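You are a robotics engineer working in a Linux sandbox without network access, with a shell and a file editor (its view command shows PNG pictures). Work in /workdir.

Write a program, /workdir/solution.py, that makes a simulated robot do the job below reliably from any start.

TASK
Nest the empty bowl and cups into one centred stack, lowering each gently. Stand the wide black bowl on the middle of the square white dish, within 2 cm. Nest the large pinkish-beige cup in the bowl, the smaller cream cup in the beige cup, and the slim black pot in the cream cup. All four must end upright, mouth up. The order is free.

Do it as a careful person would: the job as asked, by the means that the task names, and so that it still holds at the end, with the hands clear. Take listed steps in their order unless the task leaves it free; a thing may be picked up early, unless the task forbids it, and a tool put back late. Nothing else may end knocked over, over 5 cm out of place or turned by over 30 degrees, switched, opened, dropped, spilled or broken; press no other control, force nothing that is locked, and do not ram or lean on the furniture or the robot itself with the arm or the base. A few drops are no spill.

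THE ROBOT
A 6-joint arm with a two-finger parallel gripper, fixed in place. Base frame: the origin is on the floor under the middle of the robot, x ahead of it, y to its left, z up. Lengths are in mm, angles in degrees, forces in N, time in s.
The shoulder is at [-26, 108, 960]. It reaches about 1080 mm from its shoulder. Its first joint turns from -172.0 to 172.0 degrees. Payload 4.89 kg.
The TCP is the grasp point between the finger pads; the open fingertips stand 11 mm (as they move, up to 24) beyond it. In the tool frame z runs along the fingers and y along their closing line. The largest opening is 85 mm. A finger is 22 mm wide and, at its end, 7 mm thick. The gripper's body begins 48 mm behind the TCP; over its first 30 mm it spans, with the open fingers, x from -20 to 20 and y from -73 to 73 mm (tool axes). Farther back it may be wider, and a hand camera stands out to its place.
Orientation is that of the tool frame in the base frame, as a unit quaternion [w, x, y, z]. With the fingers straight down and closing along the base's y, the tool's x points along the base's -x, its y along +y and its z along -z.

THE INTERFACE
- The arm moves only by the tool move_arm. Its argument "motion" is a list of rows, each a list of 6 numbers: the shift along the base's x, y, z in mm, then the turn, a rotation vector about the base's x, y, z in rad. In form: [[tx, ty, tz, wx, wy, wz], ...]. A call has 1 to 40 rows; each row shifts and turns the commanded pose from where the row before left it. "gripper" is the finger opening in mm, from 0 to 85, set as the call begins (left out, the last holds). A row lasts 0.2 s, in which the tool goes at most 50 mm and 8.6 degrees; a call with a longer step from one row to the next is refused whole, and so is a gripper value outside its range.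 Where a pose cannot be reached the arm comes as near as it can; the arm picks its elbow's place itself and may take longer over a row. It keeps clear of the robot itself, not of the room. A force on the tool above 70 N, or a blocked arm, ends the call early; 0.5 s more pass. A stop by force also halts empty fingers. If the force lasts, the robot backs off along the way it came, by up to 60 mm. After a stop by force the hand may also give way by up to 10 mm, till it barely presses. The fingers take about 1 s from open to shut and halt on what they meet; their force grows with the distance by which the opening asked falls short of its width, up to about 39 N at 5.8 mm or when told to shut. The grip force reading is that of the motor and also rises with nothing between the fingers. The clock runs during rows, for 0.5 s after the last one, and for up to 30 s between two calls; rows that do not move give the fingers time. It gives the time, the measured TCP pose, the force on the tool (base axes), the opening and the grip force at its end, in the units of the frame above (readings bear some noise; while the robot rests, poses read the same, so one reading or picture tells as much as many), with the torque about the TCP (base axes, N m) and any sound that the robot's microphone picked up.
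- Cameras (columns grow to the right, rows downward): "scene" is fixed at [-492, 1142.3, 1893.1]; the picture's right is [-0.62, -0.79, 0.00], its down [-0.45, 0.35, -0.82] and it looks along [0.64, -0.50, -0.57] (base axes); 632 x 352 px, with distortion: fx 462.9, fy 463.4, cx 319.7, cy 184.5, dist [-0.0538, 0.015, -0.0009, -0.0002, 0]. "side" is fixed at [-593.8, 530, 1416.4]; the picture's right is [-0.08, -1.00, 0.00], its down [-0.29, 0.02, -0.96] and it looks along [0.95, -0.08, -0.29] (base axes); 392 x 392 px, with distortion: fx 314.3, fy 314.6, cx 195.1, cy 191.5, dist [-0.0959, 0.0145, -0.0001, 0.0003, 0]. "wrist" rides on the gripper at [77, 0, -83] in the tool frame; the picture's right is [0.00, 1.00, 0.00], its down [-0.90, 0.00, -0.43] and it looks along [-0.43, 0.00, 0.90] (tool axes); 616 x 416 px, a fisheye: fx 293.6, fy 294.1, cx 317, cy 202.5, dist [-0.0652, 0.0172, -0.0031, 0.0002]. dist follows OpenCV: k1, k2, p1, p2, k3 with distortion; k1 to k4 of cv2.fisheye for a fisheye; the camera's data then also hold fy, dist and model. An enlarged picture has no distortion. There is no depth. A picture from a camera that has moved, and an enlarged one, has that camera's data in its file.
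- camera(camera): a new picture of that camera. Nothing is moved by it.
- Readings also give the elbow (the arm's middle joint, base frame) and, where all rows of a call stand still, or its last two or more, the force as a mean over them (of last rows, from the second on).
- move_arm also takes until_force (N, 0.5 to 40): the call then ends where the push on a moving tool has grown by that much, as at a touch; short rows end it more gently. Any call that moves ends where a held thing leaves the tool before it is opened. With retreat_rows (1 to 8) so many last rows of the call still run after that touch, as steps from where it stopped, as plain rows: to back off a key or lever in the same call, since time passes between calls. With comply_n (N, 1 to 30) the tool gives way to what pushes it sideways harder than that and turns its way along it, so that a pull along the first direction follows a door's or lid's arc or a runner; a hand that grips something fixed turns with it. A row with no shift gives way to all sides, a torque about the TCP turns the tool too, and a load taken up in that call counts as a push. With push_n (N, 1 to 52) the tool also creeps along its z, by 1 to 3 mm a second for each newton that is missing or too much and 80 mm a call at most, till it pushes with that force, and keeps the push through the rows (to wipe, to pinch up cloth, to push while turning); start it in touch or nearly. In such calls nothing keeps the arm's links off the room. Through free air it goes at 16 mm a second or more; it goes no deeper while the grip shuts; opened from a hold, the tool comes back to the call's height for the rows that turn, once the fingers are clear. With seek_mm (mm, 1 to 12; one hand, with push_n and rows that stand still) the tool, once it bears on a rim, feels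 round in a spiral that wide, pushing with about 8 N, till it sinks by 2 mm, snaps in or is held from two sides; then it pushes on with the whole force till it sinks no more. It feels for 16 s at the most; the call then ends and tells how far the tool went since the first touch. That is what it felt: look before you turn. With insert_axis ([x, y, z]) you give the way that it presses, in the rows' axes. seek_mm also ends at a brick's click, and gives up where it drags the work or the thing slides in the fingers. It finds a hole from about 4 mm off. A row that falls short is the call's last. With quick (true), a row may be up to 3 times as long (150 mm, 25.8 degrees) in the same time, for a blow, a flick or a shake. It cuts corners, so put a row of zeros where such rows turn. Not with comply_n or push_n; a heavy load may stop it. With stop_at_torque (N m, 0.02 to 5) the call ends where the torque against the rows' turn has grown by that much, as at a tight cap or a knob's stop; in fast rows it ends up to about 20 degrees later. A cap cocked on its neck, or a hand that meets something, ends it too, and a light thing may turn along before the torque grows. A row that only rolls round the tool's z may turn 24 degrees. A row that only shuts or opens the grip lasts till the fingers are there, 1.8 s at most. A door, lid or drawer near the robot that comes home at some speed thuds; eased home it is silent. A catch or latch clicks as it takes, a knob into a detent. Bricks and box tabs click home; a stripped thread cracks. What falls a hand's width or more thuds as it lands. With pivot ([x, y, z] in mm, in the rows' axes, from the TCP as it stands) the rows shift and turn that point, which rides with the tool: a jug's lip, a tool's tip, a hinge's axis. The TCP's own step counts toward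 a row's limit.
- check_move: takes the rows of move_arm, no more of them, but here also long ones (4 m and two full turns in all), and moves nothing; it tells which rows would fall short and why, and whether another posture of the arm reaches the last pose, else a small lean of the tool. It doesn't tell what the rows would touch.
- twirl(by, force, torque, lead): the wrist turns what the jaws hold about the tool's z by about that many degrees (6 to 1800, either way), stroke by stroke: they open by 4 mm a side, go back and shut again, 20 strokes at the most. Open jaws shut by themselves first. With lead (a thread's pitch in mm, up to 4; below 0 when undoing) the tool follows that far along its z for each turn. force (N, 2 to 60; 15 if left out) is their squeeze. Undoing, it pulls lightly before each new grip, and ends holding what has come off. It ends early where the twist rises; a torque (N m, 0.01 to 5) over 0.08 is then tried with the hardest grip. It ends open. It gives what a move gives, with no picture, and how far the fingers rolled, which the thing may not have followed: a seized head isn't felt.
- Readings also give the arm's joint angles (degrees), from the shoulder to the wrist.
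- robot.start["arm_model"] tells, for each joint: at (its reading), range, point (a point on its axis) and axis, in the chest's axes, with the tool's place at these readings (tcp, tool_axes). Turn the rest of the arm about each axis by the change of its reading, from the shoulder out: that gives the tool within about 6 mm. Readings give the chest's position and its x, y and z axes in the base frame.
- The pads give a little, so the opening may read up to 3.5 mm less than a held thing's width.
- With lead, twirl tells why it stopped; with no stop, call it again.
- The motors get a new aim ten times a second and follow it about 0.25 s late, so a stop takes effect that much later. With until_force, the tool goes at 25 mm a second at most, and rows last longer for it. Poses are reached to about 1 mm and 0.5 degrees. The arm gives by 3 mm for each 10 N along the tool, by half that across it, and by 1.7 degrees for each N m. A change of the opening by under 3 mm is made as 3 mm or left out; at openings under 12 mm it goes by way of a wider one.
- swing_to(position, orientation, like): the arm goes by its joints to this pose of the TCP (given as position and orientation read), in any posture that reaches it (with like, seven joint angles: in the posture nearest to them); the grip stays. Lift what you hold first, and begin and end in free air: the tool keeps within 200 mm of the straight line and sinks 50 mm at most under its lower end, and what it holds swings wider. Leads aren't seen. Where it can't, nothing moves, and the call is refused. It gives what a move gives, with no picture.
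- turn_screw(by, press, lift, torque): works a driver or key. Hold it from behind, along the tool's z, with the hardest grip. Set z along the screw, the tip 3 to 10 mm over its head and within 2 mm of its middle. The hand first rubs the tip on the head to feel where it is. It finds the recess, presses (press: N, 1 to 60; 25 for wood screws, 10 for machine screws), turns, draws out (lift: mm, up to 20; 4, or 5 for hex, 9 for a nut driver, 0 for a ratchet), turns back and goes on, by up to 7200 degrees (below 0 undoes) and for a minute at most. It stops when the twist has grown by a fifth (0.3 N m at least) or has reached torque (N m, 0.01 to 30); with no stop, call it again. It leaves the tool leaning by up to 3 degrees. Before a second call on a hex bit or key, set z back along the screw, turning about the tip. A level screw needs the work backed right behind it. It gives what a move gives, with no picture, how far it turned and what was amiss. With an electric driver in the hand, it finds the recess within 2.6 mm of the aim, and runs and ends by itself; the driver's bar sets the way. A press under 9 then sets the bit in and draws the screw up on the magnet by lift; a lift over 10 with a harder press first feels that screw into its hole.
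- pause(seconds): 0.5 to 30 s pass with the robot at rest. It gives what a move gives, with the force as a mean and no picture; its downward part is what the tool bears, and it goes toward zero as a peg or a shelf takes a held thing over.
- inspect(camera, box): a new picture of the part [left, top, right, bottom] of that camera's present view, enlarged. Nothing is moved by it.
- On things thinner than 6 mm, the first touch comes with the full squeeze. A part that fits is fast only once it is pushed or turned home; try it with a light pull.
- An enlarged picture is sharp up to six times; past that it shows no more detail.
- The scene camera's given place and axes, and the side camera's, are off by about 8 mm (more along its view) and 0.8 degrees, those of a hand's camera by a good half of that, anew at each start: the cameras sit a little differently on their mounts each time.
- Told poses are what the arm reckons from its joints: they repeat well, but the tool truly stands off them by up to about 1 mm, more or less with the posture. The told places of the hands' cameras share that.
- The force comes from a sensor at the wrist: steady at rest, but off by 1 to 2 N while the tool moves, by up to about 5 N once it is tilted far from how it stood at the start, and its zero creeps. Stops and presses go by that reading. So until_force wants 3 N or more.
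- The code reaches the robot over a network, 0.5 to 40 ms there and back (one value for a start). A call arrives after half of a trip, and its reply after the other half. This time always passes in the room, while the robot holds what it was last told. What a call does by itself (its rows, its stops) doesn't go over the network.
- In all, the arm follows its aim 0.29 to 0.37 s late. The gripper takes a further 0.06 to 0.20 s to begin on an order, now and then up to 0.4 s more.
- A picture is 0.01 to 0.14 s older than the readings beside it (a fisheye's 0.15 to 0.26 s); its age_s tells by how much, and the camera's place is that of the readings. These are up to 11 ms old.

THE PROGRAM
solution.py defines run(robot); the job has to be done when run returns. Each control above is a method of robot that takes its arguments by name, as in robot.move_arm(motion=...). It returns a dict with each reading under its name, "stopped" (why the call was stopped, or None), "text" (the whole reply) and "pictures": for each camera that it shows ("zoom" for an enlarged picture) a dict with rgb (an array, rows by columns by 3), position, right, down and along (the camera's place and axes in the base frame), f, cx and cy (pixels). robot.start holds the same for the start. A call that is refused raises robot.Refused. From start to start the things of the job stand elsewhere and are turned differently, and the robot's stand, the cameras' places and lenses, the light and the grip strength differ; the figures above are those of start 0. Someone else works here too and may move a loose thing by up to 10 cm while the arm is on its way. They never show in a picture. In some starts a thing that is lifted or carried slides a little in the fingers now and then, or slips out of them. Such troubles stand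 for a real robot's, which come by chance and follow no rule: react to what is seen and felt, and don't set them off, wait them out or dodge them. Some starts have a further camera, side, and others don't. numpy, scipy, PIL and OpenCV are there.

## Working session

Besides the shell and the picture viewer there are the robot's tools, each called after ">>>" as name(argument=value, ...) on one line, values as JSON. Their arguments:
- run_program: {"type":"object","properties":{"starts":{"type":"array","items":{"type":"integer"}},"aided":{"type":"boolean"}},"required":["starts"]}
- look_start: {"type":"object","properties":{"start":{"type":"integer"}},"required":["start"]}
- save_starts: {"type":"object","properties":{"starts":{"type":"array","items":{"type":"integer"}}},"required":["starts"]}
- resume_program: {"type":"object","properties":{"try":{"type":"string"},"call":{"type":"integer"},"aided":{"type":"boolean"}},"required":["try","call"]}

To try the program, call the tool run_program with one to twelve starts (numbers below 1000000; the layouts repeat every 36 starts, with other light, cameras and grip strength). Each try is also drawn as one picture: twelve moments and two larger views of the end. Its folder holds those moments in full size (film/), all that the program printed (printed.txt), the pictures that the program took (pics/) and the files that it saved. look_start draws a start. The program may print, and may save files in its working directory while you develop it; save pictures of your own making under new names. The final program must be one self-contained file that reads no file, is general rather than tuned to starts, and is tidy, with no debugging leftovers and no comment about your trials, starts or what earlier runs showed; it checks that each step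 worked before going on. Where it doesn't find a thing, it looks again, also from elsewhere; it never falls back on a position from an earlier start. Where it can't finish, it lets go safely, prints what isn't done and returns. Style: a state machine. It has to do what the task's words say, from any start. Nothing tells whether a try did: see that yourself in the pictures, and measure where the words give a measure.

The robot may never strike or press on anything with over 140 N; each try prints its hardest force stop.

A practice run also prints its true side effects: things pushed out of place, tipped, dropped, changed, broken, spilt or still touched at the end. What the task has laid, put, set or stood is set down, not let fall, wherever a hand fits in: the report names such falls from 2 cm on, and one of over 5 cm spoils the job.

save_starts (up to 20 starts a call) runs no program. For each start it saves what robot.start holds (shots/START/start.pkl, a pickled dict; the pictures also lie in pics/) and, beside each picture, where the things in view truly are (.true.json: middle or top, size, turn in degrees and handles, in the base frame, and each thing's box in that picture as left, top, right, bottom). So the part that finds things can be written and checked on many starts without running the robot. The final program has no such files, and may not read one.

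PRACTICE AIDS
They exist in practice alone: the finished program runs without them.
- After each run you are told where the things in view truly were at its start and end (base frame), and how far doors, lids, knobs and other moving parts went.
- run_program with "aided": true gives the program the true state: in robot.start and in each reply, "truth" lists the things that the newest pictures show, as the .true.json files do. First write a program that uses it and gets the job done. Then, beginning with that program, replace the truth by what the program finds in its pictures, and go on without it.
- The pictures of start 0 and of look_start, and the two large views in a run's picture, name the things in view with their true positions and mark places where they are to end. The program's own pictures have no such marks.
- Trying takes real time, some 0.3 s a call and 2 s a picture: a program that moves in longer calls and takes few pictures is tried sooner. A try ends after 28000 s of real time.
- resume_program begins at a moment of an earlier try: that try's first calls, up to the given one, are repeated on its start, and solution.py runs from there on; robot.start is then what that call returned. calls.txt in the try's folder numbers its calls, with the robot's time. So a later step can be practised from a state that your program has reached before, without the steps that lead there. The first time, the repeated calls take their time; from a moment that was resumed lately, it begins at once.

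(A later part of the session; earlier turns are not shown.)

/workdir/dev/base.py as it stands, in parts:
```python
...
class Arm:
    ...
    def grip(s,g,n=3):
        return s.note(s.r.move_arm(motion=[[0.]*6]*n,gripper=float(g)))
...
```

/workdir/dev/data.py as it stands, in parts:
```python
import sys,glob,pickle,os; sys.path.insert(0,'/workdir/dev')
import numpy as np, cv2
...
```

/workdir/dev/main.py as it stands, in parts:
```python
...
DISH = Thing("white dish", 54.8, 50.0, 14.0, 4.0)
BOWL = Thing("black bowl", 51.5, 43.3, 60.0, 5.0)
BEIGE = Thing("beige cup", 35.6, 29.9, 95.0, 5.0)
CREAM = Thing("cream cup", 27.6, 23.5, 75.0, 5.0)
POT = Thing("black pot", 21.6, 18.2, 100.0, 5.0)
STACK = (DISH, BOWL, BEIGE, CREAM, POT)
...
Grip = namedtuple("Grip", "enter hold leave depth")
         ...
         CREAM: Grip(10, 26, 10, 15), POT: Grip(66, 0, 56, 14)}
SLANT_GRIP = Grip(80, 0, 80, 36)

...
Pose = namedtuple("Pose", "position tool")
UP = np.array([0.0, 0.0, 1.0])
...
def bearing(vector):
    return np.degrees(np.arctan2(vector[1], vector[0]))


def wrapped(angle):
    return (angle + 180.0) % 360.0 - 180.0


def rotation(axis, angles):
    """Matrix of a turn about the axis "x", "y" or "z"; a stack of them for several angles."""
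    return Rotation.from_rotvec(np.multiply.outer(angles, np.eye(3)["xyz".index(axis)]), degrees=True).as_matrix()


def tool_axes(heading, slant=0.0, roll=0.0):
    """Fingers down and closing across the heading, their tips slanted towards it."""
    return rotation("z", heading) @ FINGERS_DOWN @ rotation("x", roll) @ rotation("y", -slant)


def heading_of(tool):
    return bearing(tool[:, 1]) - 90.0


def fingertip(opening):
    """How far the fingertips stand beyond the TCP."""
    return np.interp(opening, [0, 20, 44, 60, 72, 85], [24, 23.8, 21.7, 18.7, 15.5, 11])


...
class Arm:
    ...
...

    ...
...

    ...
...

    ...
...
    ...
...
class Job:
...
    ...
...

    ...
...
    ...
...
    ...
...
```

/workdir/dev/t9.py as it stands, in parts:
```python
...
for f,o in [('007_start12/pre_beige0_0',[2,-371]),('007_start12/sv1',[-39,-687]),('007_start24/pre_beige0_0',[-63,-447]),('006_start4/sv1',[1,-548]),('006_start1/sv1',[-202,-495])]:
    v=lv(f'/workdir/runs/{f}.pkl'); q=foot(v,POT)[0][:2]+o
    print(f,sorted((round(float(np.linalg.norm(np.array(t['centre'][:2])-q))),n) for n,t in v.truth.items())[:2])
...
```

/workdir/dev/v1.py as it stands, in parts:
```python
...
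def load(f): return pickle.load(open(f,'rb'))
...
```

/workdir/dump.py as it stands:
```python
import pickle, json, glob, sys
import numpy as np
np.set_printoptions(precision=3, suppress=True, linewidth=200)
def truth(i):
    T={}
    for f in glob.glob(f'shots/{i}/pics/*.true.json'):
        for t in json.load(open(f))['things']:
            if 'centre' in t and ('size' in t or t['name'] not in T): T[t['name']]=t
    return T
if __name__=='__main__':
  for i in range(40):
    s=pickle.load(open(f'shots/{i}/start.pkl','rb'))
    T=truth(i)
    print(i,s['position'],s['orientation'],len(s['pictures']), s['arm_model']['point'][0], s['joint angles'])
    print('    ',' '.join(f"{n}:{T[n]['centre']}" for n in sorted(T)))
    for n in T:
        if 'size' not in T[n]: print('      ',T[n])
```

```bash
            view.adopt(calibration)
    return calibration


# ---------------------------------------------------------------- finding things

def vessel_outline(thing, eyes, n):
    """Curves that a vessel shows to each of the eyes, in its own frame, with their segments' weights."""
    facing = np.arctan2(eyes[:, 1:2], eyes[:, :1])
    cone = thing.base + (thing.top - thing.base) * eyes[:, 2:] / thing.height
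    limb = np.arccos(np.clip(cone / (np.hypot(eyes[:, :1], eyes[:, 1:2]) + 1e-6), -1, 1))
    sweep = np.linspace(-np.pi, np.pi, 4 * n + 1)
    outside, near = limb > 0.3, np.abs(sweep[1:] + sweep[:-1]) / 2 < limb
    curves = [(ring(thing.top, thing.height, facing + sweep), np.where(near, 0.4, 1.0)),
              (ring(thing.top - WALL, thing.height, facing + sweep), np.where(near, 1.0, 0.7 * (thing is not BOWL))),
              (ring(thing.base, 0.0, facing + limb * np.linspace(-1, 1, 2 * n + 1)), outside)]
    share = np.linspace(0, 1, n + 1)[:, None]
    for side in (facing + limb, facing - limb):
        curves.append((ring(thing.base, 0.0, side) * (1 - share) + ring(thing.top, thing.height, side) * share, outside))
    if thing in (BEIGE, CREAM):
        floor, eye = ring(thing.base - WALL, thing.floor, facing + sweep), eyes[:, None]
        mouth = floor + (eye - floor) * (thing.height - thing.floor) / np.maximum(eye[..., 2:] - thing.floor, 1)
        shows = np.hypot(mouth[..., 0], mouth[..., 1]) < thing.top - WALL - 1
        curves.append((floor, shows[:, 1:] & shows[:, :-1]))
    return curves


def dish_outline(thing, eyes, n):
    """The same for the square dish."""
    curves = []
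    for out in ring(1.0, 0.0, np.arange(4) * np.pi / 2):
        side = out + np.linspace(-0.78, 0.78, n + 1)[None, :, None] * np.cross(UP, out)
        outside = (eyes @ out - thing.top > 0.35 * eyes[:, 2])[:, None]
        curves += [(side * thing.top + UP * thing.height, 1.0),
                   (side * (thing.top - WALL) + UP * thing.height, 0.3),
                   (side * thing.base, outside)]
    return curves


def rate(views, thing, feet, turns, spread, n):
    """For each pose, the mean edge support of its outline, and how many outlines' worth are in sight."""
    total = shown = 0.0
    for view in views:
        eyes = ((view.eye - feet)[:, None] @ turns)[:, 0]
        support = seen = whole = 0.0
        for points, weight in (dish_outline if thing is DISH else vessel_outline)(thing, eyes, n):
            pixels = view.project(feet[:, None] + points @ turns.transpose(0, 2, 1))
            middle = (pixels[:, 1:] + pixels[:, :-1]) / 2
            dx, dy = np.moveaxis(np.diff(pixels, axis=1), -1, 0)
            length = np.hypot(dx, dy) + 1e-6
            field, clear = sample(view.edges(spread), middle), weight * sample(view.clear, middle)
            support += (clear * (field[..., 0] * (dx * dx - dy * dy) + field[..., 1] * 2 * dx * dy) / length).sum(1)
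            seen += (clear * length).sum(1)
            whole += (weight * length).sum(1)
        total, shown = total + support / whole, shown + seen / whole
    return total / (shown + 0.15), shown


def tone(views, thing, feet):
    """For each place, the share of the thing's body that has its colour in the views."""
    heights = np.linspace(0.3, 1.0, 10)[:, None] * (thing.floor if thing is DISH else thing.height)
    body = feet[:, None] + ring(0.65 * thing.top, 0.0, np.arange(10) * 2.4) + UP * heights
    right = seen = 0.0
    for view in views:
        pixels = view.project(body)
        clear = sample(view.clear, pixels)
        right, seen = right + (clear * sample(view.paint(thing), pixels)).mean(1), seen + clear.mean(1)
    return right / (seen + 0.1)


def refine(views, thing, foot, yaw=0.0, free_height=False):
    """The best fit of the outline within a few mm of a place."""
    span = np.arange(-2.0, 3.0)
    moves = np.array(list(product(span, span, span if free_height else [0], [-1.5, 0, 1.5] if thing is DISH else [0])))
    pose = np.r_[foot, yaw]
    for step in (2.0, 1.0, 0.5, 0.25):
        poses = pose + moves * step
        scores, shown = rate(views, thing, poses[:, :3], rotation("z", poses[:, 3]), 1.5 if step > 1 else 0.5, 16)
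        best = scores.argmax()
        pose = poses[best]
    return Sighting(pose[:3], pose[3], scores[best], shown[best])


def convincing(sighting):
    return sighting.score > MIN_SCORE and sighting.shown > 0.4


def find(views, thing, feet):
    """The most convincing sighting of the thing standing at one of the given places, or None."""
    feet = feet[tone(views, thing, feet) > 0.45]
    if not len(feet):
        return None
    yaws = np.arange(0.0, 90.0, 9.0) if thing is DISH else np.zeros(1)
    scores = np.array([rate(views, thing, feet, rotation("z", [yaw]), 2.0, 4)[0] for yaw in yaws])
    yaws, scores = yaws[scores.argmax(0)], scores.max(0)
    found = []
    for _ in range(5):
        best = scores.argmax()
        if scores[best] <= 0:
            break
        sighting = refine(views, thing, feet[best], yaws[best])
        colour = tone(views, thing, sighting.foot[None])[0]
        if convincing(sighting) and colour > 0.6:
            found.append((sighting.score * colour, sighting))
        scores[apart(feet, feet[best]) < 12] = 0
    return max(found, key=lambda entry: entry[0])[1] if found else None


# ---------------------------------------------------------------- the arm

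class Arm:
    """Moves of the tool, and the room that the hand and the links take."""

    def __init__(self, robot):
        self.robot, self.reading = robot, robot.start
        self.shoulder = np.add(robot.start["chest position"], robot.start["arm_model"]["point"][0])

    @property
    def pose(self):
        w, x, y, z = self.reading["orientation"]
        return Pose(np.array(self.reading["position"], float), Rotation.from_quat([x, y, z, w]).as_matrix())

    @property
    def opening(self):
        return self.reading["opening"]

    @property
    def load_left(self):
        return "left the tool" in (self.reading["stopped"] or "")

    def azimuth(self, point):
        return bearing(point - self.shoulder)

    def polar(self, azimuth, radius, height):
        return np.r_[self.shoulder[:2], 0.0] + rotation("z", azimuth) @ [radius, 0.0, height]

    def wrist(self, pose):
        """From the shoulder: the last wrist joint, the one before it, the forearm's end, and the elbow's axis."""
        last = pose.position - 242 * pose.tool[:, 2] - self.shoulder
        swing = np.arctan2(last[1], last[0]) - np.arcsin(min(134 / np.hypot(*last[:2]), 1.0))
        across = np.array([-np.sin(swing), np.cos(swing), 0.0])
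        middle = last - 100 * unit(np.cross(pose.tool[:, 2], across))
        return last, middle, middle - 134 * across, across

    def reaches(self, pose):
        last, _, end, _ = self.wrist(pose)
        return np.hypot(*last[:2]) > 250 and np.linalg.norm(end) <= MAX_STRETCH

    def drawn_in(self, pose):
        """The pose, moved towards the robot as far as its reach demands."""
        while np.linalg.norm(self.wrist(pose)[2]) > MAX_STRETCH + 2:
            pose = Pose(pose.position - unit((pose.position - self.shoulder) * [1, 1, 0]), pose.tool)
        return pose

    @staticmethod
    def hand_balls(pose, opening):
        """Balls (x, y, z, radius) that cover the gripper and its camera."""
        tip, gap = fingertip(opening), opening / 2
        balls = [(0, 0, -90, 45), (80, 0, -95, 22), (-48, 0, -100, 25), (0, 0, -160, 45)]
        for side in (1, -1):
            balls += [(0, side * (gap + 5), tip - 10, 12), (0, side * (gap + 9), tip - 35, 14),
                      (0, side * (40 + gap / 3), -60, 22)]
        balls = np.array(balls, float)
        return np.c_[pose.position + balls[:, :3] @ pose.tool.T, balls[:, 3]]

    def link_balls(self, pose):
        """Balls that cover the upper arm, the forearm and the wrist."""
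        last, middle, end, across = self.wrist(pose)
        span = np.linalg.norm(end)
        along = (UPPER_ARM ** 2 - FOREARM ** 2 + span ** 2) / (2 * span)
        elbow = unit(end) * along + np.cross(unit(end), across) * np.sqrt(max(UPPER_ARM ** 2 - along ** 2, 0.0))
        links = ((138 * across, elbow + 138 * across, 55), (elbow, end, 42), (end, middle, 45), (middle, last, 45))
        return np.array([(*(self.shoulder + point), radius)
                         for start, stop, radius in links for point in np.linspace(start, stop, 12)])

    def follow(self, path, **options):
        """Goes through the poses and comes to rest; False if it was stopped on the way."""
        path = [self.pose] + [self.drawn_in(pose) for pose in path]
        rows = [np.r_[b.position - a.position, Rotation.from_matrix(b.tool @ a.tool.T).as_rotvec()].tolist()
                for a, b in zip(path, path[1:])] + [[0.0] * 6] * 2
        for first in range(0, len(rows), 40):
            self.reading = self.robot.move_arm(motion=rows[first:first + 40], **options)
            if self.reading["stopped"]:
                if "until_force" not in options and not self.load_left:
                    raise Stuck(f"the arm was {self.reading['stopped']}")
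                return False
        return True

    def straight(self, position, tool=None, step=20.0, **options):
        """A straight move of so many mm a row."""
        start = self.pose
        turn = Rotation.from_matrix((start.tool if tool is None else tool) @ start.tool.T).as_rotvec()
        count = int(max(np.linalg.norm(position - start.position) / step, np.degrees(np.linalg.norm(turn)) / 7)) + 1
        return self.follow([Pose(start.position + share * (position - start.position),
                                 Rotation.from_rotvec(share * turn).as_matrix() @ start.tool)
                            for share in np.arange(1, count + 1) / count], **options)

    def rise(self, height, step=20.0):
        position = self.pose.position
        return position[2] > height - 3 or self.straight(np.r_[position[:2], height], step=step)

    def travel(self, goal, step=35.0, **options):
        """A move in an arc round the robot, on which the wrist turns the way that keeps it in range."""
        ends, leans = [], []
        for position, tool in (self.pose, goal):
            azimuth, heading = self.azimuth(position), heading_of(tool)
            ends.append(np.array([azimuth, apart(position, self.shoulder), position[2], wrapped(heading - azimuth)]))
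            leans.append(rotation("z", -heading) @ tool)
        change, lean = ends[1] - ends[0], Rotation.from_matrix(leans[1] @ leans[0].T).as_rotvec()
        length = np.linalg.norm([np.radians(change[0]) * max(ends[0][1], ends[1][1]), change[1], change[2]])
        count = int(max(length / step, (abs(change[0] + change[3]) + np.degrees(np.linalg.norm(lean))) / 7.5)) + 1
        path = []
        for share in np.arange(1, count + 1) / count:
            azimuth, radius, height, turn = ends[0] + share * change
            tool = rotation("z", azimuth + turn) @ Rotation.from_rotvec(share * lean).as_matrix() @ leans[0]
            path.append(Pose(self.polar(azimuth, radius, height), tool))
        return self.follow(path, **options)

    def fingers(self, opening):
        self.reading = self.robot.move_arm(motion=[[0.0] * 6] * 3, gripper=float(opening))


# ---------------------------------------------------------------- the job

class Job:
    """The state machine. Each state is a method that returns the next one."""

    def __init__(self, robot):
        self.robot, self.arm = robot, Arm(robot)
        self.calibration = FIRST_GUESS
        self.places = {}        # each thing's foot, as last seen
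        self.vacated = []       # spots on the counter from which things were taken
        self.back = None        # the direction in which the counter's clutter lies
        self.nested = 1         # how many things of STACK are in place, the dish included
        self.visits = Counter()
        self.grip = None        # the grip in use
        self.grasp_pose = None  # the pose in which the thing is taken
        self.held = None        # the held thing's foot in the tool frame
        self.goal = None        # where that foot is to stand

    def run(self):
        state = self.survey
        try:
            while state:
                self.visits[state, self.nested] += 1
                if self.visits[state, self.nested] > MAX_VISITS:
                    raise Stuck(f"the step '{state.__name__}' keeps failing")
                state = state()
        except (Stuck, self.robot.Refused) as reason:
            self.give_up(reason)

    @property
    def thing(self):
        return STACK[self.nested]

    @property
    def support(self):
        return STACK[self.nested - 1]

    @property
    def seat(self):
        """Where the present thing's foot stands once it is nested."""
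        return self.places[self.support] + UP * self.support.floor

    def repeats(self, state):
        """How often the state was entered before, for the present thing."""
        return self.visits[state, self.nested] - 1

    # ---- states

    def survey(self):
        """Looks over everything in reach, from other places each time, and finds what is not nested yet."""
        again = self.repeats(self.survey)
        azimuths = np.arange(-54.0, 70.0, 20.0) + (0, 8, -6)[again % 3]
        if self.arm.azimuth(self.arm.pose.position) > 6:
            azimuths = azimuths[::-1]
        views = [self.look_out(azimuth, 560 - 40 * (again % 3), 260 + 70 * (k % 2), 80 * (-1) ** (k + again))
                 for k, azimuth in enumerate(azimuths)]
        if self.calibration is FIRST_GUESS:
            self.calibration = calibrate(views) or FIRST_GUESS
        wanted = [thing for thing in (DISH, BEIGE, CREAM, BOWL, POT) if thing in STACK[self.nested:] or self.nested == 1]
        for thing in wanted:
            self.places.pop(thing, None)
        missing = [thing.name for thing in wanted if not self.locate(views, thing, self.arm.shoulder, 1120)]
        if self.calibration is FIRST_GUESS:
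            missing.insert(0, "counter's top")
        if missing and again >= 3:
            raise Stuck("I cannot find the " + " and the ".join(missing))
        if missing:
            print("Looking again for the " + " and the ".join(missing))
            return self.survey
        if self.back is None:
            feet = np.array(list(self.places.values()))[:, :2]
            across = np.linalg.svd(feet - feet.mean(0))[2][1]
            self.back = across * np.sign(across @ (feet.mean(0) - self.arm.shoulder[:2]))
        return self.approach

    def approach(self):
        """Brings the hand over the thing, and makes sure in two pictures where it stands."""
        thing, expected = self.thing, self.places[self.thing]
        self.grip, (position, tool) = self.plan_grasp()
        start = position - 110 * tool[:, 2]
        start[2] = max(start[2], self.calibration.counter + FREE_HEIGHT)
        self.arm.rise(self.calibration.counter + FREE_HEIGHT)
        self.arm.travel(Pose(start, tool), gripper=float(self.grip.enter))
        far = self.look()
        if not self.locate([far], thing, expected, 130, expected[2]):
            return self.search
        if apart(self.places[thing], expected) > 12:
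            print(f"The {thing.name} stands {apart(self.places[thing], expected):.0f} mm from where it was")
            return self.approach
        gap = (self.grip.depth + 16) / -tool[2, 2]
        self.arm.straight(position + self.places[thing] - expected - min(gap, 75) * tool[:, 2], tool)
        close = self.look()
        sighting = refine([close], thing, self.places[thing])
        if not convincing(sighting) or apart(sighting.foot, self.places[thing]) > 4:
            self.arm.straight(start)
            return self.approach
        self.places[thing] = refine([far, close], thing, sighting.foot).foot
        self.grasp_pose = Pose(position + self.places[thing] - expected, tool)
        return self.grasp

    def grasp(self):
        """Goes in gently and closes the grip."""
        if self.arm.straight(*self.grasp_pose, step=5, until_force=5):
            self.arm.fingers(self.grip.hold)
            width = 0 if self.thing is BOWL else 2 * self.thing.top
            if self.grip.hold or (self.pinching() and abs(self.arm.opening - width) < 10):
                position, tool = self.arm.pose
                self.held = (self.places[self.thing] - position) @ tool
                return self.lift
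            self.arm.fingers(self.grip.enter)
        print(f"The fingers did not get round the {self.thing.name}")
        self.withdraw()
        return self.search

    def lift(self):
        """Lifts the thing a little, checks the hold, and lifts it clear."""
        origin = self.places[self.thing]
        if not (self.arm.rise(self.arm.pose.position[2] + 25, step=5) and self.holding(self.look())):
            return self.recover
        if self.hold_depth() < 0.45 * self.grip.depth:
            print(f"The {self.thing.name} has slid in the fingers; taking it anew")
            self.put_down(origin)
            return self.approach
        if not self.arm.rise(self.carry_height(), step=8):
            return self.recover
        if origin[2] < self.calibration.counter + 1:
            self.vacated.append(origin)
        return self.stage if self.grip is SLANT_GRIP else self.carry

    def stage(self):
        """Stands a far thing on a vacated spot, where it can be taken from straight above."""
        spots = [spot for spot in self.vacated
                 if self.arm.reaches(Pose(spot + 230 * UP, tool_axes(self.arm.azimuth(spot))))
                 and self.room(np.r_[spot + 50 * UP, self.thing.top][None], [self.thing]) > 10]
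        if not spots:
            raise Stuck(f"I know no free spot on which to take the {self.thing.name} anew")
        spot, tool = self.plan_placing(spots, [self.thing])
        if not self.bring_over(spot, tool) or not self.holding(self.look()):
            return self.recover
        self.put_down(spot)
        return self.approach

    def carry(self):
        """Carries the thing to the stack, and measures both in one picture."""
        expected, again = self.places[self.support], self.repeats(self.carry)
        _, tool = self.plan_placing([self.seat], STACK[:self.nested + 1])
        lookout = self.lookout(self.seat, tool, self.carry_height() + (0, 50, 100)[again % 3])
        if not (self.arm.rise(self.carry_height(), step=8) and self.arm.travel(lookout, step=20)):
            return self.recover
        view = self.look()
        if not self.holding(view):
            return self.recover
        if not self.locate([view], self.support, expected, 140, expected[2]):
            if again % 3 < 2:
                return self.carry
            print(f"The {self.support.name} is not in sight")
            self.put_down(self.places[self.thing])
            return self.survey
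        for lower in STACK[:self.nested - 1]:
            self.places[lower] = self.places[lower] + self.places[self.support] - expected
        if apart(self.places[self.support], expected) > 12:
            print(f"The {self.support.name} stands {apart(self.places[self.support], expected):.0f} mm from where it was")
            return self.carry
        return self.lower

    def lower(self):
        """Lowers the thing until it stands, and lets go only if that is at the height of its seat."""
        if not self.bring_over(self.seat, self.arm.pose.tool):
            return self.recover
        miss = self.touch_down(self.seat)
        if self.arm.load_left:
            return self.recover
        if miss is None or miss > 4:
            print(f"The {self.thing.name} did not come to rest on its seat; looking again")
            return self.carry
        self.let_go()
        return self.check

    def check(self):
        """Looks into the stack: does the thing stand upright in its middle, at the right height?"""
        thing, seat = self.thing, self.seat
        self.arm.rise(self.calibration.counter + FREE_HEIGHT)
        self.arm.travel(self.lookout(seat, tool_axes(self.arm.azimuth(seat)), seat[2] + 200))
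        view = self.look()
        if not self.locate([view], thing, seat, 25, seat[2]):
            return self.search
        off = apart(self.places[thing], seat)
        level = abs(refine([view], thing, self.places[thing], free_height=True).foot[2] - seat[2]) < 5
        if off > OFF_CENTRE or not level:
            print(f"The {thing.name} does not sit well; taking it again")
            return self.approach
        print(f"The {thing.name} stands {off:.1f} mm from the middle of the {self.support.name}")
        self.nested += 1
        return self.approach if self.nested < len(STACK) else self.finish

    def recover(self):
        """The thing is not in the hand as it should be: gets the hand free and looks for the thing."""
        print(f"The {self.thing.name} has slipped")
        self.reading = self.robot.pause(seconds=1.5)
        self.arm.fingers(self.grip.hold)
        if self.pinching():
            self.put_down(self.places[self.thing])
            return self.search
        position, tool = self.arm.pose
        self.places[self.thing] = np.r_[(position + tool @ self.held)[:2], self.calibration.counter]
        self.held = None
        return self.check if apart(self.places[self.thing], self.seat) < 25 else self.search

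    def search(self):
        """Looks for the thing round its last place, from three sides."""
        last = self.places[self.thing]
        radius = np.clip(apart(last, self.arm.shoulder) - 60, 380, 760)
        views = [self.look_out(self.arm.azimuth(last), radius, height, turn)
                 for height, turn in ((240, 80), (290, 0), (240, -80))]
        return self.approach if self.locate(views, self.thing, last, 280) else self.survey

    def finish(self):
        self.arm.rise(self.calibration.counter + 300)
        print("Done: the bowl, both cups and the pot are nested on the dish")

    def give_up(self, reason):
        """Sets down what is held, clears the hand and tells what is left."""
        try:
            if self.held is not None:
                self.put_down(self.places[self.thing])
            self.arm.rise(self.calibration.counter + 250)
        except (Stuck, self.robot.Refused) as trouble:
            print(f"The hand could not be cleared: {trouble}")
        left = ", ".join(thing.name for thing in STACK[self.nested:]) or "nothing"
        print(f"Stopped, because {reason}. Not nested: {left}")

    # ---- looking

    def look(self):
        picture = self.robot.camera(camera="wrist")["pictures"]["wrist"]
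        return View(picture, self.arm.pose, self.arm.opening, self.calibration)

    def look_out(self, azimuth, radius, height, turn):
        """A view from high up, with the hand leaning outwards and turned about its fingers."""
        self.arm.rise(self.calibration.counter + FREE_HEIGHT)
        tool = rotation("z", azimuth) @ rotation("y", -15.0) @ tool_axes(turn)
        self.arm.travel(Pose(self.arm.polar(azimuth, radius, self.calibration.counter + height), tool))
        return self.look()

    @staticmethod
    def lookout(point, tool, height):
        """The pose at that height from which the camera sees the point past a held thing."""
        ray, camera = tool[:, 2], tool @ CAMERA
        return Pose(point - camera + ray * (height + camera[2] - point[2]) / ray[2], tool)

    def locate(self, views, thing, centre, radius, height=None):
        """Looks for the thing standing within the radius, and notes its place if it is found."""
        height = self.calibration.counter if height is None else height
        feet = plan_grid(centre - radius, centre + radius, 4.0, height).reshape(-1, 3)
        feet = feet[(apart(feet, centre) < radius) & (apart(feet, self.arm.shoulder) > 200)]
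        stacked = STACK[:self.nested + 1] if height > self.calibration.counter + 1 or thing is self.support else ()
        for other, foot in self.places.items():
            if other is not thing and other not in stacked:
                feet = feet[apart(feet, foot) > thing.base + other.base - 5]
        sighting = find(views, thing, feet) if len(feet) else None
        if sighting:
            self.places[thing] = sighting.foot
        return sighting is not None

    def pinching(self):
        """Whether shut fingers are kept apart by something."""
        return self.grip.hold == 0 and self.arm.opening > 1.0

    def holding(self, view):
        """Whether the thing hangs in the hand. If so, notes just where, and masks it in the view."""
        if self.grip.hold == 0 and not self.pinching():
            return False
        thing, (position, tool) = self.thing, view.hand
        sideways = np.arange(-8.0, 9.0, 4.0)
        feet = position + tool @ self.held + list(product(sideways, sideways, np.arange(-27.0, 13.0, 3.0)))
        best = rate([view], thing, feet, np.eye(3)[None], 2.0, 8)[0].argmax()
        sighting = refine([view], thing, feet[best], free_height=True)
        if sighting.score < 0.8 * MIN_SCORE or sighting.foot[2] < self.places[thing][2] + 4:
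            return False
        self.held = (sighting.foot - position) @ tool
        around = np.linspace(0, 2 * np.pi, 32)
        view.hide(sighting.foot + np.r_[ring(thing.base, 0.0, around), ring(thing.top, thing.height, around)])
        return True

    def hold_depth(self):
        """How far the fingertips reach below the held thing's rim."""
        return self.thing.height + (self.arm.pose.tool @ (self.held - UP * fingertip(self.arm.opening)))[2]

    # ---- planning

    def room(self, balls, ignored):
        """The least gap between the balls and the things."""
        gaps = [np.inf]
        for thing, foot in self.places.items():
            if thing not in ignored:
                beside = np.maximum(apart(balls[:, :3], foot) - footprint(thing), 0)
                above = np.maximum(balls[:, 2] - foot[2] - thing.height, 0)
                gaps.append((np.hypot(beside, above) - balls[:, 3]).min())
        return min(gaps)

    def merit(self, pose, opening, foot, ignored):
        """Favours poses with room round the arm, the hand away from the clutter and the wrist little turned."""
        hand = self.arm.hand_balls(pose, opening)
        room = self.room(np.r_[hand, self.arm.link_balls(pose)], ignored)
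        low = hand[hand[:, 2] - hand[:, 3] < self.calibration.counter + 110]
        behind = np.max((low[:, :2] - foot[:2]) @ self.back + low[:, 3], initial=0.0)
        turn = wrapped(heading_of(pose.tool) - self.arm.azimuth(foot))
        return min(room, 25.0) - 0.2 * behind - 0.04 * abs(turn)

    def grasps(self, grip, slant):
        """The poses in which the thing can be taken with that grip and slant of the hand."""
        thing, foot = self.thing, self.places[self.thing]
        tips = foot + UP * (thing.height - grip.depth)
        for turn in np.arange(-30.0, 31.0, 15.0) if slant else np.arange(-90.0, 91.0, 15.0):
            heading = self.arm.azimuth(foot) + turn
            if thing is BOWL:
                wall = thing.top - WALL / 2 - (thing.top - thing.base) * grip.depth / thing.height
                for side in (1, -1):
                    tool = tool_axes(heading, slant, 7.0 * side)
                    yield Pose(tips + side * wall * tool_axes(heading)[:, 1] - fingertip(0) * tool[:, 2], tool)
            else:
                tool = tool_axes(heading, slant)
                yield Pose(tips - fingertip(grip.hold or 2 * thing.top) * tool[:, 2], tool)

    def plan_grasp(self):
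        """The best grip and pose: from straight above if the arm reaches, else as little slanted as may be."""
        thing, foot = self.thing, self.places[self.thing]
        ignored = STACK[:self.nested + 1] if foot[2] > self.calibration.counter + 1 else [thing]
        options = []
        for slant in np.arange(0.0, 66.0, 5.0):
            grip = SLANT_GRIP if slant and thing is not BOWL else GRIPS[thing]
            cost = 0.5 * slant + 30 * (grip is SLANT_GRIP)
            options += [(self.merit(pose, grip.enter, foot, ignored) - cost, grip, pose)
                        for pose in self.grasps(grip, slant)
                        if self.arm.reaches(pose) and self.arm.reaches(Pose(pose.position + 35 * UP, pose.tool))]
        if not options:
            raise Stuck(f"the {thing.name} is out of reach")
        return max(options, key=lambda option: option[0])[1:]

    def plan_placing(self, spots, ignored):
        """The best of the spots for the held thing, and the tool's axes for setting it there upright."""
        lean = rotation("z", -heading_of(self.grasp_pose.tool)) @ self.grasp_pose.tool
        options = []
        for spot, turn in product(spots, np.arange(-90.0, 91.0, 15.0)):
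            tool = rotation("z", self.arm.azimuth(spot) + turn) @ lean
            pose = Pose(spot - tool @ self.held, tool)
            high = Pose(pose.position + CARRY_HEIGHT * UP, tool)
            if all(map(self.arm.reaches, (pose, high, self.lookout(spot, tool, high.position[2])))):
                options.append((self.merit(pose, self.grip.leave, spot, ignored), spot, tool))
        if not options:
            raise Stuck(f"the place for the {self.thing.name} is out of reach")
        return max(options, key=lambda option: option[0])[1:]

    # ---- handling

    def carry_height(self):
        """The TCP's height at which the held thing passes over all others."""
        return self.calibration.counter + CARRY_HEIGHT - (self.arm.pose.tool @ self.held)[2]

    def bring_over(self, spot, tool):
        """Carries the held thing to right above a spot; False if it slipped out."""
        above = Pose(np.r_[(spot - tool @ self.held)[:2], self.carry_height()], tool)
        return self.arm.rise(above.position[2], step=8) and self.arm.travel(above, step=20)

    def touch_down(self, spot):
        """Lowers the held thing until it is borne. Tells how high over the spot, or None if nothing bore it."""
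        tool = self.arm.pose.tool
        down = spot - tool @ self.held
        free = self.arm.pose.position[2] < down[2] + 10 or self.arm.straight(down + 10 * UP, step=5, until_force=4)
        if free and self.arm.straight(down - 14 * UP, step=1.5, until_force=3):
            return None
        return self.arm.pose.position[2] - down[2]

    def put_down(self, spot):
        """Stands the held thing on a spot and lets go of it."""
        position, tool = self.arm.pose
        if apart(position + tool @ self.held, spot) > 12:
            self.bring_over(spot, self.grasp_pose.tool)
        self.touch_down(spot)
        self.let_go()
        self.places[self.thing] = spot

    def let_go(self):
        self.arm.fingers(self.grip.leave)
        self.held = None
        self.withdraw()

    def withdraw(self):
        position, tool = self.arm.pose
        self.arm.straight(position - 70 * tool[:, 2], step=10)


def run(robot):
    Job(robot).run()
E
cat > dev/tail.py <<'E'


# ======== development harness (never in the final file)
import pickle as _pk, sys as _sys, time as _time, traceback as _tb
np.set_printoptions(precision=1, suppress=True, linewidth=200)
_TN={DISH:'pill dish',BOWL:'tint bowl',BEIGE:'brush cup',CREAM:'dosing cup',POT:'brush pot'}
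class _Proxy:
    def __init__(s,r): s._r=r; s.start=r.start; s.Refused=r.Refused; s.truth={}; s.note(r.start)
    def note(s,x):
        tr=x.get('truth')
        if tr:
            if isinstance(tr,dict): tr=tr.get('things',tr)
            for t in tr:
                if 'centre' in t and 'size' in t: s.truth[t['name']]=t
        return x
    def __getattr__(s,n):
        f=getattr(s._r,n); return lambda **k: s.note(f(**k))
def run(robot):
    out=_sys.stdout; _sys.stdout=open('log.txt','w',buffering=1)
    rb=_Proxy(robot); job=Job(rb); n=[0]; cur=['']
    def tfoot(th):
        t=rb.truth.get(_TN[th]); return None if t is None else np.array([*t['centre'][:2],t['foot_top_z'][0]])
    look=job.look
    def lk():
        v=look(); name=f'{n[0]:02d}_{cur[0]}'; n[0]+=1
        _pk.dump(dict(pic=v.picture,p=v.hand.position,R=v.hand.tool,opening=v.opening,truth=dict(rb.truth),cal=tuple(job.calibration)),open(name+'.pkl','wb')); cv2.imwrite(name+'.png',v.picture['rgb'][...,::-1]); return v
    job.look=lk
    def wrap(name):
        f=getattr(job,name)
        def g():
            th=STACK[min(job.nested,4)]; cur[0]=name+'_'+th.name.split()[0][:2]+th.name.split()[1]; t0=_time.process_time(); nx=f(); r=job.arm.reading; s=''
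            if name=='survey':
                s=f'cal {job.calibration.mount} {job.calibration.counter:.1f} '+' '.join(f'{t.name[6:]}{(job.places[t]-tfoot(t))[:2]}' for t in job.places if tfoot(t) is not None)
                _pk.dump(tuple(job.calibration),open('cal.pk','wb'))
            elif tfoot(th) is not None:
                p,R=job.arm.pose
                if job.held is not None and name in('lift','carry'): s=f'held err {p+R@job.held-tfoot(th)} depth {job.hold_depth():.0f} tilt {rb.truth[_TN[th]]["tilt"]}'
                elif name in('approach','check','search'): s=f'place err {job.places[th]-tfoot(th)} true {tfoot(th)} tilt {rb.truth[_TN[th]]["tilt"]}'
                if name=='carry' and tfoot(job.support) is not None: s+=f' support err {job.places[job.support]-tfoot(job.support)}'
            print(f'[{r["time"]:5.1f}] {cur[0]:18s}-> {getattr(nx,"__name__",None)!s:9s} p {job.arm.pose.position} op {r["opening"]} {s} cpu {_time.process_time()-t0:.1f} {(r.get("stopped") or "")[:70]}')
            return nx
        g.__name__=name; setattr(job,name,g)
    for name in STATES: wrap(name)
    try: job.run()
    except Exception: _tb.print_exc(file=_sys.stdout); _tb.print_exc(file=out)
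STATES='survey approach grasp lift stage carry lower check recover search finish'.split()
E
sed -i 's/        self.reading = self.robot.pause(seconds=1.5)/        self.robot.pause(seconds=1.5)/' dev/main.py
cat dev/main.py dev/tail.py > solution.py; python3 -c "import solution"; wc -l dev/main.py
```

```text
865 dev/main.py
```

```bash
cd /workdir; cat > dev/p1.py <<'E'
import sys,pickle; sys.path[:0]=['/workdir/dev','/workdir']
from main import *
from dump import truth
np.set_printoptions(precision=0, suppress=True, linewidth=200)
TN={DISH:'pill dish',BOWL:'tint bowl',BEIGE:'brush cup',CREAM:'dosing cup',POT:'brush pot'}
class Rb: pass
def clutter_gap(balls,T):
    best=(999,'')
    for n,t in T.items():
        if n in TN.values() or 'size' not in t or 'foot_top_z' not in t: continue
        q=np.abs((balls[:,:3]-t['centre'])@rotation('z',float(t.get('yaw',0))))-np.array(t['size'])/2
        g=(np.linalg.norm(np.maximum(q,0),axis=1)-balls[:,3]).min()
        if g<best[0]: best=(round(g),n)
    return best
worst=[]
for i in range(36):
    rb=Rb(); rb.start=pickle.load(open(f'/workdir/shots/{i}/start.pkl','rb')); T=truth(i); j=Job(rb)
    if any(n not in T for n in TN.values()): print(i,'incomplete'); continue
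    j.places={t:np.array([*T[n]['centre'][:2],880.]) for t,n in TN.items()}
    feet=np.array(list(j.places.values()))[:,:2]; a=np.linalg.svd(feet-feet.mean(0))[2][1]; j.back=a*np.sign(a@(feet.mean(0)-[60,0]))
    out=f'{i:2d} back{bearing(j.back):4.0f}'
    def rep(tag,pose,op,ign,foot):
        b=np.r_[j.arm.hand_balls(pose,op),j.arm.link_balls(pose)]; r=j.room(b,ign); c=clutter_gap(b,T); worst.append((c,i,tag))
        return f' |{tag} t{wrapped(heading_of(pose.tool)-j.arm.azimuth(foot)):3.0f} s{np.degrees(np.arccos(-pose.tool[2,2])):2.0f} r{min(r,99):2.0f}'
    for j.nested in range(1,5):
        th=j.thing
        while True:
            j.grip,j.grasp_pose=j.plan_grasp(); out+=rep(th.name[6:9],j.grasp_pose,j.grip.enter,[th],j.places[th]); j.held=(j.places[th]-j.grasp_pose.position)@j.grasp_pose.tool; j.vacated.append(j.places[th])
            if j.grip is not SLANT_GRIP: break
            spots=[s for s in j.vacated if j.arm.reaches(Pose(s+230*UP,tool_axes(j.arm.azimuth(s)))) and j.room(np.r_[s+50*UP,th.top][None],[th])>10]
            s,tool=j.plan_placing(spots,[th]); out+=rep('stg',Pose(s-tool@j.held,tool),80,[th],s); j.places[th]=s
        s,tool=j.plan_placing([j.seat],STACK[:j.nested+1]); o=rep('put',Pose(s-tool@j.held,tool),j.grip.leave,STACK[:j.nested+1],s); j.places[th]=s
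        if th in(BOWL,): out+=o
    print(out)
print(sorted(worst)[:8])
E
python3 dev/p1.py
```

```text
 0 back  -4 |bow t 60 s 7 r99 |put t  0 s 7 r99 |cup t-30 s 0 r87 |cup t  0 s 0 r99 |pot t-15 s45 r99 |stg t-30 s45 r90 |pot t-30 s 0 r99
 1 back -14 |bow t  0 s 7 r99 |put t  0 s 7 r99 |cup t-45 s 0 r24 |cup t-45 s 0 r99 |pot t-15 s15 r99 |stg t-30 s15 r99 |pot t-30 snan r99
 2 back  -6 |bow t  0 s 7 r99 |put t -0 s 7 r99 |cup t  0 s 0 r90 |cup t-30 s 0 r82 |pot t-30 s15 r99 |stg t  0 s15 r99 |pot t  0 s 0 r99
 3 back  -7 |bow t -0 s 7 r99 |put t  0 s 7 r99 |cup t  0 s 0 r99 |cup t-15 s 0 r99 |pot t-15 s40 r99 |stg t-30 s40 r86 |pot t-30 s 0 r89
 4 back   6 |bow t  0 s 7 r99 |put t  0 s 7 r99 |cup t-15 snan r90 |cup t-15 s 0 r62 |pot t-60 s 0 r99
 5 back -10 |bow t  0 s 7 r99 |put t  0 s 7 r99 |cup t  0 s 0 r99 |cup t-30 s 0 r99 |pot t-30 s25 r99 |stg t  0 s25 r99 |pot t  0 s 0 r99
 6 back  -2 |bow t  0 s 7 r68 |put t  0 s 7 r99 |cup t-30 s 0 r99 |cup t-15 s 0 r99 |pot t-60 s 0 r99
 7 back -10 |bow t  0 s 7 r99 |put t  0 s 7 r99 |cup t 15 s 0 r29 |cup t  0 s 0 r99 |pot t-60 s 0 r99
 8 back  -3 |bow t  0 s 7 r99 |put t  0 s 7 r99 |cup t-30 s 0 r74 |cup t  0 s 0 r99 |pot t-30 s15 r99 |stg t-15 s15 r99 |pot t-15 s 0 r99
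 9 back  -3 |bow t  0 s 7 r99 |put t  0 s 7 r54 |cup t-45 s 0 r94 |cup t-15 s 0 r99 |pot t-30 s10 r99 |stg t-15 s10 r99 |pot t-15 s 0 r99
10 back  -5 |bow t  0 s 7 r99 |put t  0 s 7 r99 |cup t-15 snan r68 |cup t 15 s 0 r99 |pot t-30 s10 r99 |stg t-15 s10 r71 |pot t-15 snan r83
11 back -13 |bow t  0 s 7 r99 |put t  0 s 7 r82 |cup t-30 s 0 r83 |cup t  0 s 0 r99 |pot t-30 s 5 r99 |stg t  0 s 5 r99 |pot t  0 s 0 r99
12 back  -1 |bow t  0 s 7 r99 |put t  0 s 7 r99 |cup t-30 s 0 r54 |cup t-30 s 0 r89 |pot t-15 s35 r99 |stg t-30 s35 r52 |pot t-30 s 0 r84
13 back  -2 |bow t  0 s 7 r99 |put t  0 s 7 r89 |cup t-15 s 0 r63 |cup t-30 s 0 r98 |pot t-30 s25 r99 |stg t-15 s25 r69 |pot t-15 s 0 r77
14 back  -1 |bow t 30 s 7 r76 |put t  0 s 7 r43 |cup t-30 s 0 r58 |cup t  0 s 0 r99 |pot t-15 s25 r99 |stg t-30 s25 r65 |pot t-30 s 0 r63
15 back  -1 |bow t  0 s 7 r55 |put t  0 s 7 r98 |cup t-15 s 0 r32 |cup t  0 s 0 r99 |pot t-30 s25 r99 |stg t 15 s25 r99 |pot t 15 s 0 r99
16 back  -3 |bow t  0 s 7 r99 |put t  0 s 7 r95 |cup t-15 s 0 r48 |cup t-15 s 0 r50 |pot t-30 s10 r99 |stg t-15 s10 r85 |pot t-15 s 0 r97
17 back   3 |bow t  0 s 7 r40 |put t  0 s 7 r99 |cup t  0 s 0 r99 |cup t 15 s 0 r99 |pot t-30 s 5 r99 |stg t  0 s 5 r99 |pot t  0 s 0 r99
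18 back -50 |bow t 15 s 7 r91 |put t  0 s 7 r99 |cup t-30 s 0 r99 |cup t  0 s 0 r99 |pot t-15 s40 r65 |stg t 15 s40 r99 |pot t 15 s 0 r99
19 back  -6 |bow t  0 s 7 r99 |put t  0 s 7 r99 |cup t-15 s 0 r99 |cup t  0 s 0 r99 |pot t-15 s40 r92 |stg t  0 s40 r99 |pot t  0 s 0 r99
20 back  -4 |bow t  0 s 7 r99 |put t  0 s 7 r99 |cup t-15 s 0 r61 |cup t 15 s 0 r99 |pot t-30 s 5 r99 |stg t 30 s 5 r99 |pot t 30 s 0 r99
21 back  -6 |bow t  0 s 7 r47 |put t  0 s 7 r99 |cup t-30 s 0 r38 |cup t-15 s 0 r99 |pot t-30 s20 r99 |stg t-15 s20 r99 |pot t-15 s 0 r99
22 back  -4 |bow t  0 s 7 r47 |put t  0 s 7 r99 |cup t-30 s 0 r85 |cup t  0 s 0 r99 |pot t-30 s25 r99 |stg t -0 s25 r99 |pot t  0 s 0 r99
23 back  -2 |bow t  0 s 7 r99 |put t  0 s 7 r81 |cup t-30 s 0 r65 |cup t  0 s 0 r99 |pot t-30 s25 r99 |stg t  0 s25 r99 |pot t  0 s 0 r99
24 back  -2 |bow t 15 s 7 r99 |put t -0 s 7 r99 |cup t  0 s 0 r82 |cup t  0 s 0 r99 |pot t-30 s30 r99 |stg t-15 s30 r99 |pot t-15 s 0 r99
25 back   3 |bow t  0 s 7 r99 |put t  0 s 7 r99 |cup t  0 s 0 r49 |cup t  0 s 0 r99 |pot t-30 s15 r99 |stg t -0 s15 r99 |pot t  0 s 0 r99
26 back  -1 |bow t  0 s 7 r99 |put t  0 s 7 r99 |cup t-15 s 0 r94 |cup t  0 s 0 r99 |pot t-15 s10 r99 |stg t  0 s10 r99 |pot t  0 s 0 r99
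27 back -10 |bow t  0 s 7 r70 |put t 15 s 7 r30 |cup t-30 s 0 r50 |cup t  0 s 0 r99 |pot t-45 s 0 r25
28 back   3 |bow t 15 s 7 r39 |put t  0 s 7 r99 |cup t-15 snan r79 |cup t-15 snan r85 |pot t-30 s 5 r99 |stg t-15 s 5 r71 |pot t-15 snan r82
29 back   3 |bow t  0 s 7 r99 |put t  0 s 7 r99 |cup t-15 s 0 r48 |cup t 15 s 0 r99 |pot t-15 s25 r99 |stg t 15 s25 r99 |pot t 15 s 0 r99
30 back   2 |bow t  0 s 7 r99 |put t  0 s 7 r99 |cup t 15 s 0 r99 |cup t 15 s 0 r99 |pot t-15 s10 r99 |stg t 15 s10 r99 |pot t 15 s 0 r99
31 back  -1 |bow t  0 s 7 r73 |put t  0 s 7 r99 |cup t-15 s 0 r95 |cup t 15 s 0 r99 |pot t-60 s 0 r99
32 back   6 |bow t  0 s 7 r31 |put t 15 s 7 r90 |cup t-15 snan r73 |cup t 15 s 0 r99 |pot t-45 s 0 r99
33 back  -3 |bow t  0 s 7 r34 |put t -0 s 7 r99 |cup t-30 s 0 r64 |cup t  0 s 0 r99 |pot t-60 s 0 r99
34 back  10 |bow t  0 s 7 r99 |put t  0 s 7 r99 |cup t 15 s 0 r99 |cup t  0 s 0 r99 |pot t-15 s25 r99 |stg t 15 s25 r99 |pot t 15 s 0 r99
35 back   4 |bow t  0 s 7 r99 |put t  0 s 7 r99 |cup t  0 s 0 r99 |cup t 15 s 0 r99 |pot t-15 s20 r99 |stg t 15 s20 r99 |pot t 15 s 0 r99
[((71, 'heated hair brush'), 29, 'cup'), ((97, 'heated hair brush'), 32, 'cup'), ((98, 'heated hair brush'), 26, 'cup'), ((101, 'heated hair brush'), 26, 'stg'), ((107, 'heated hair brush'), 26, 'pot'), ((126, 'heat mat'), 16, 'cup'), ((126, 'heated hair brush'), 33, 'cup'), ((127, 'heated hair brush'), 16, 'cup')]/workdir/dev/p1.py:24: RuntimeWarning: invalid value encountered in arccos
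  return f' |{tag} t{wrapped(heading_of(pose.tool)-j.arm.azimuth(foot)):3.0f} s{np.degrees(np.arccos(-pose.tool[2,2])):2.0f} r{min(r,99):2.0f}'
```

```bash
cd /workdir; python3 - <<'E'
s=open('dev/main.py').read()
s=s.replace('''                yield Pose(tips - fingertip(grip.hold or 2 * thing.top) * tool[:, 2], tool)''','''                pads = tips + 12 * UP
                yield Pose(pads - (fingertip(grip.hold or 2 * thing.top) - 12) * tool[:, 2], tool)''').replace("SLANT_GRIP = Grip(80, 0, 80, 36)","SLANT_GRIP = Grip(80, 0, 80, 40)")
open('dev/main.py','w').write(s)
E
cat dev/main.py dev/tail.py > solution.py; python3 -c "import solution"
```

```text
(no output)
```

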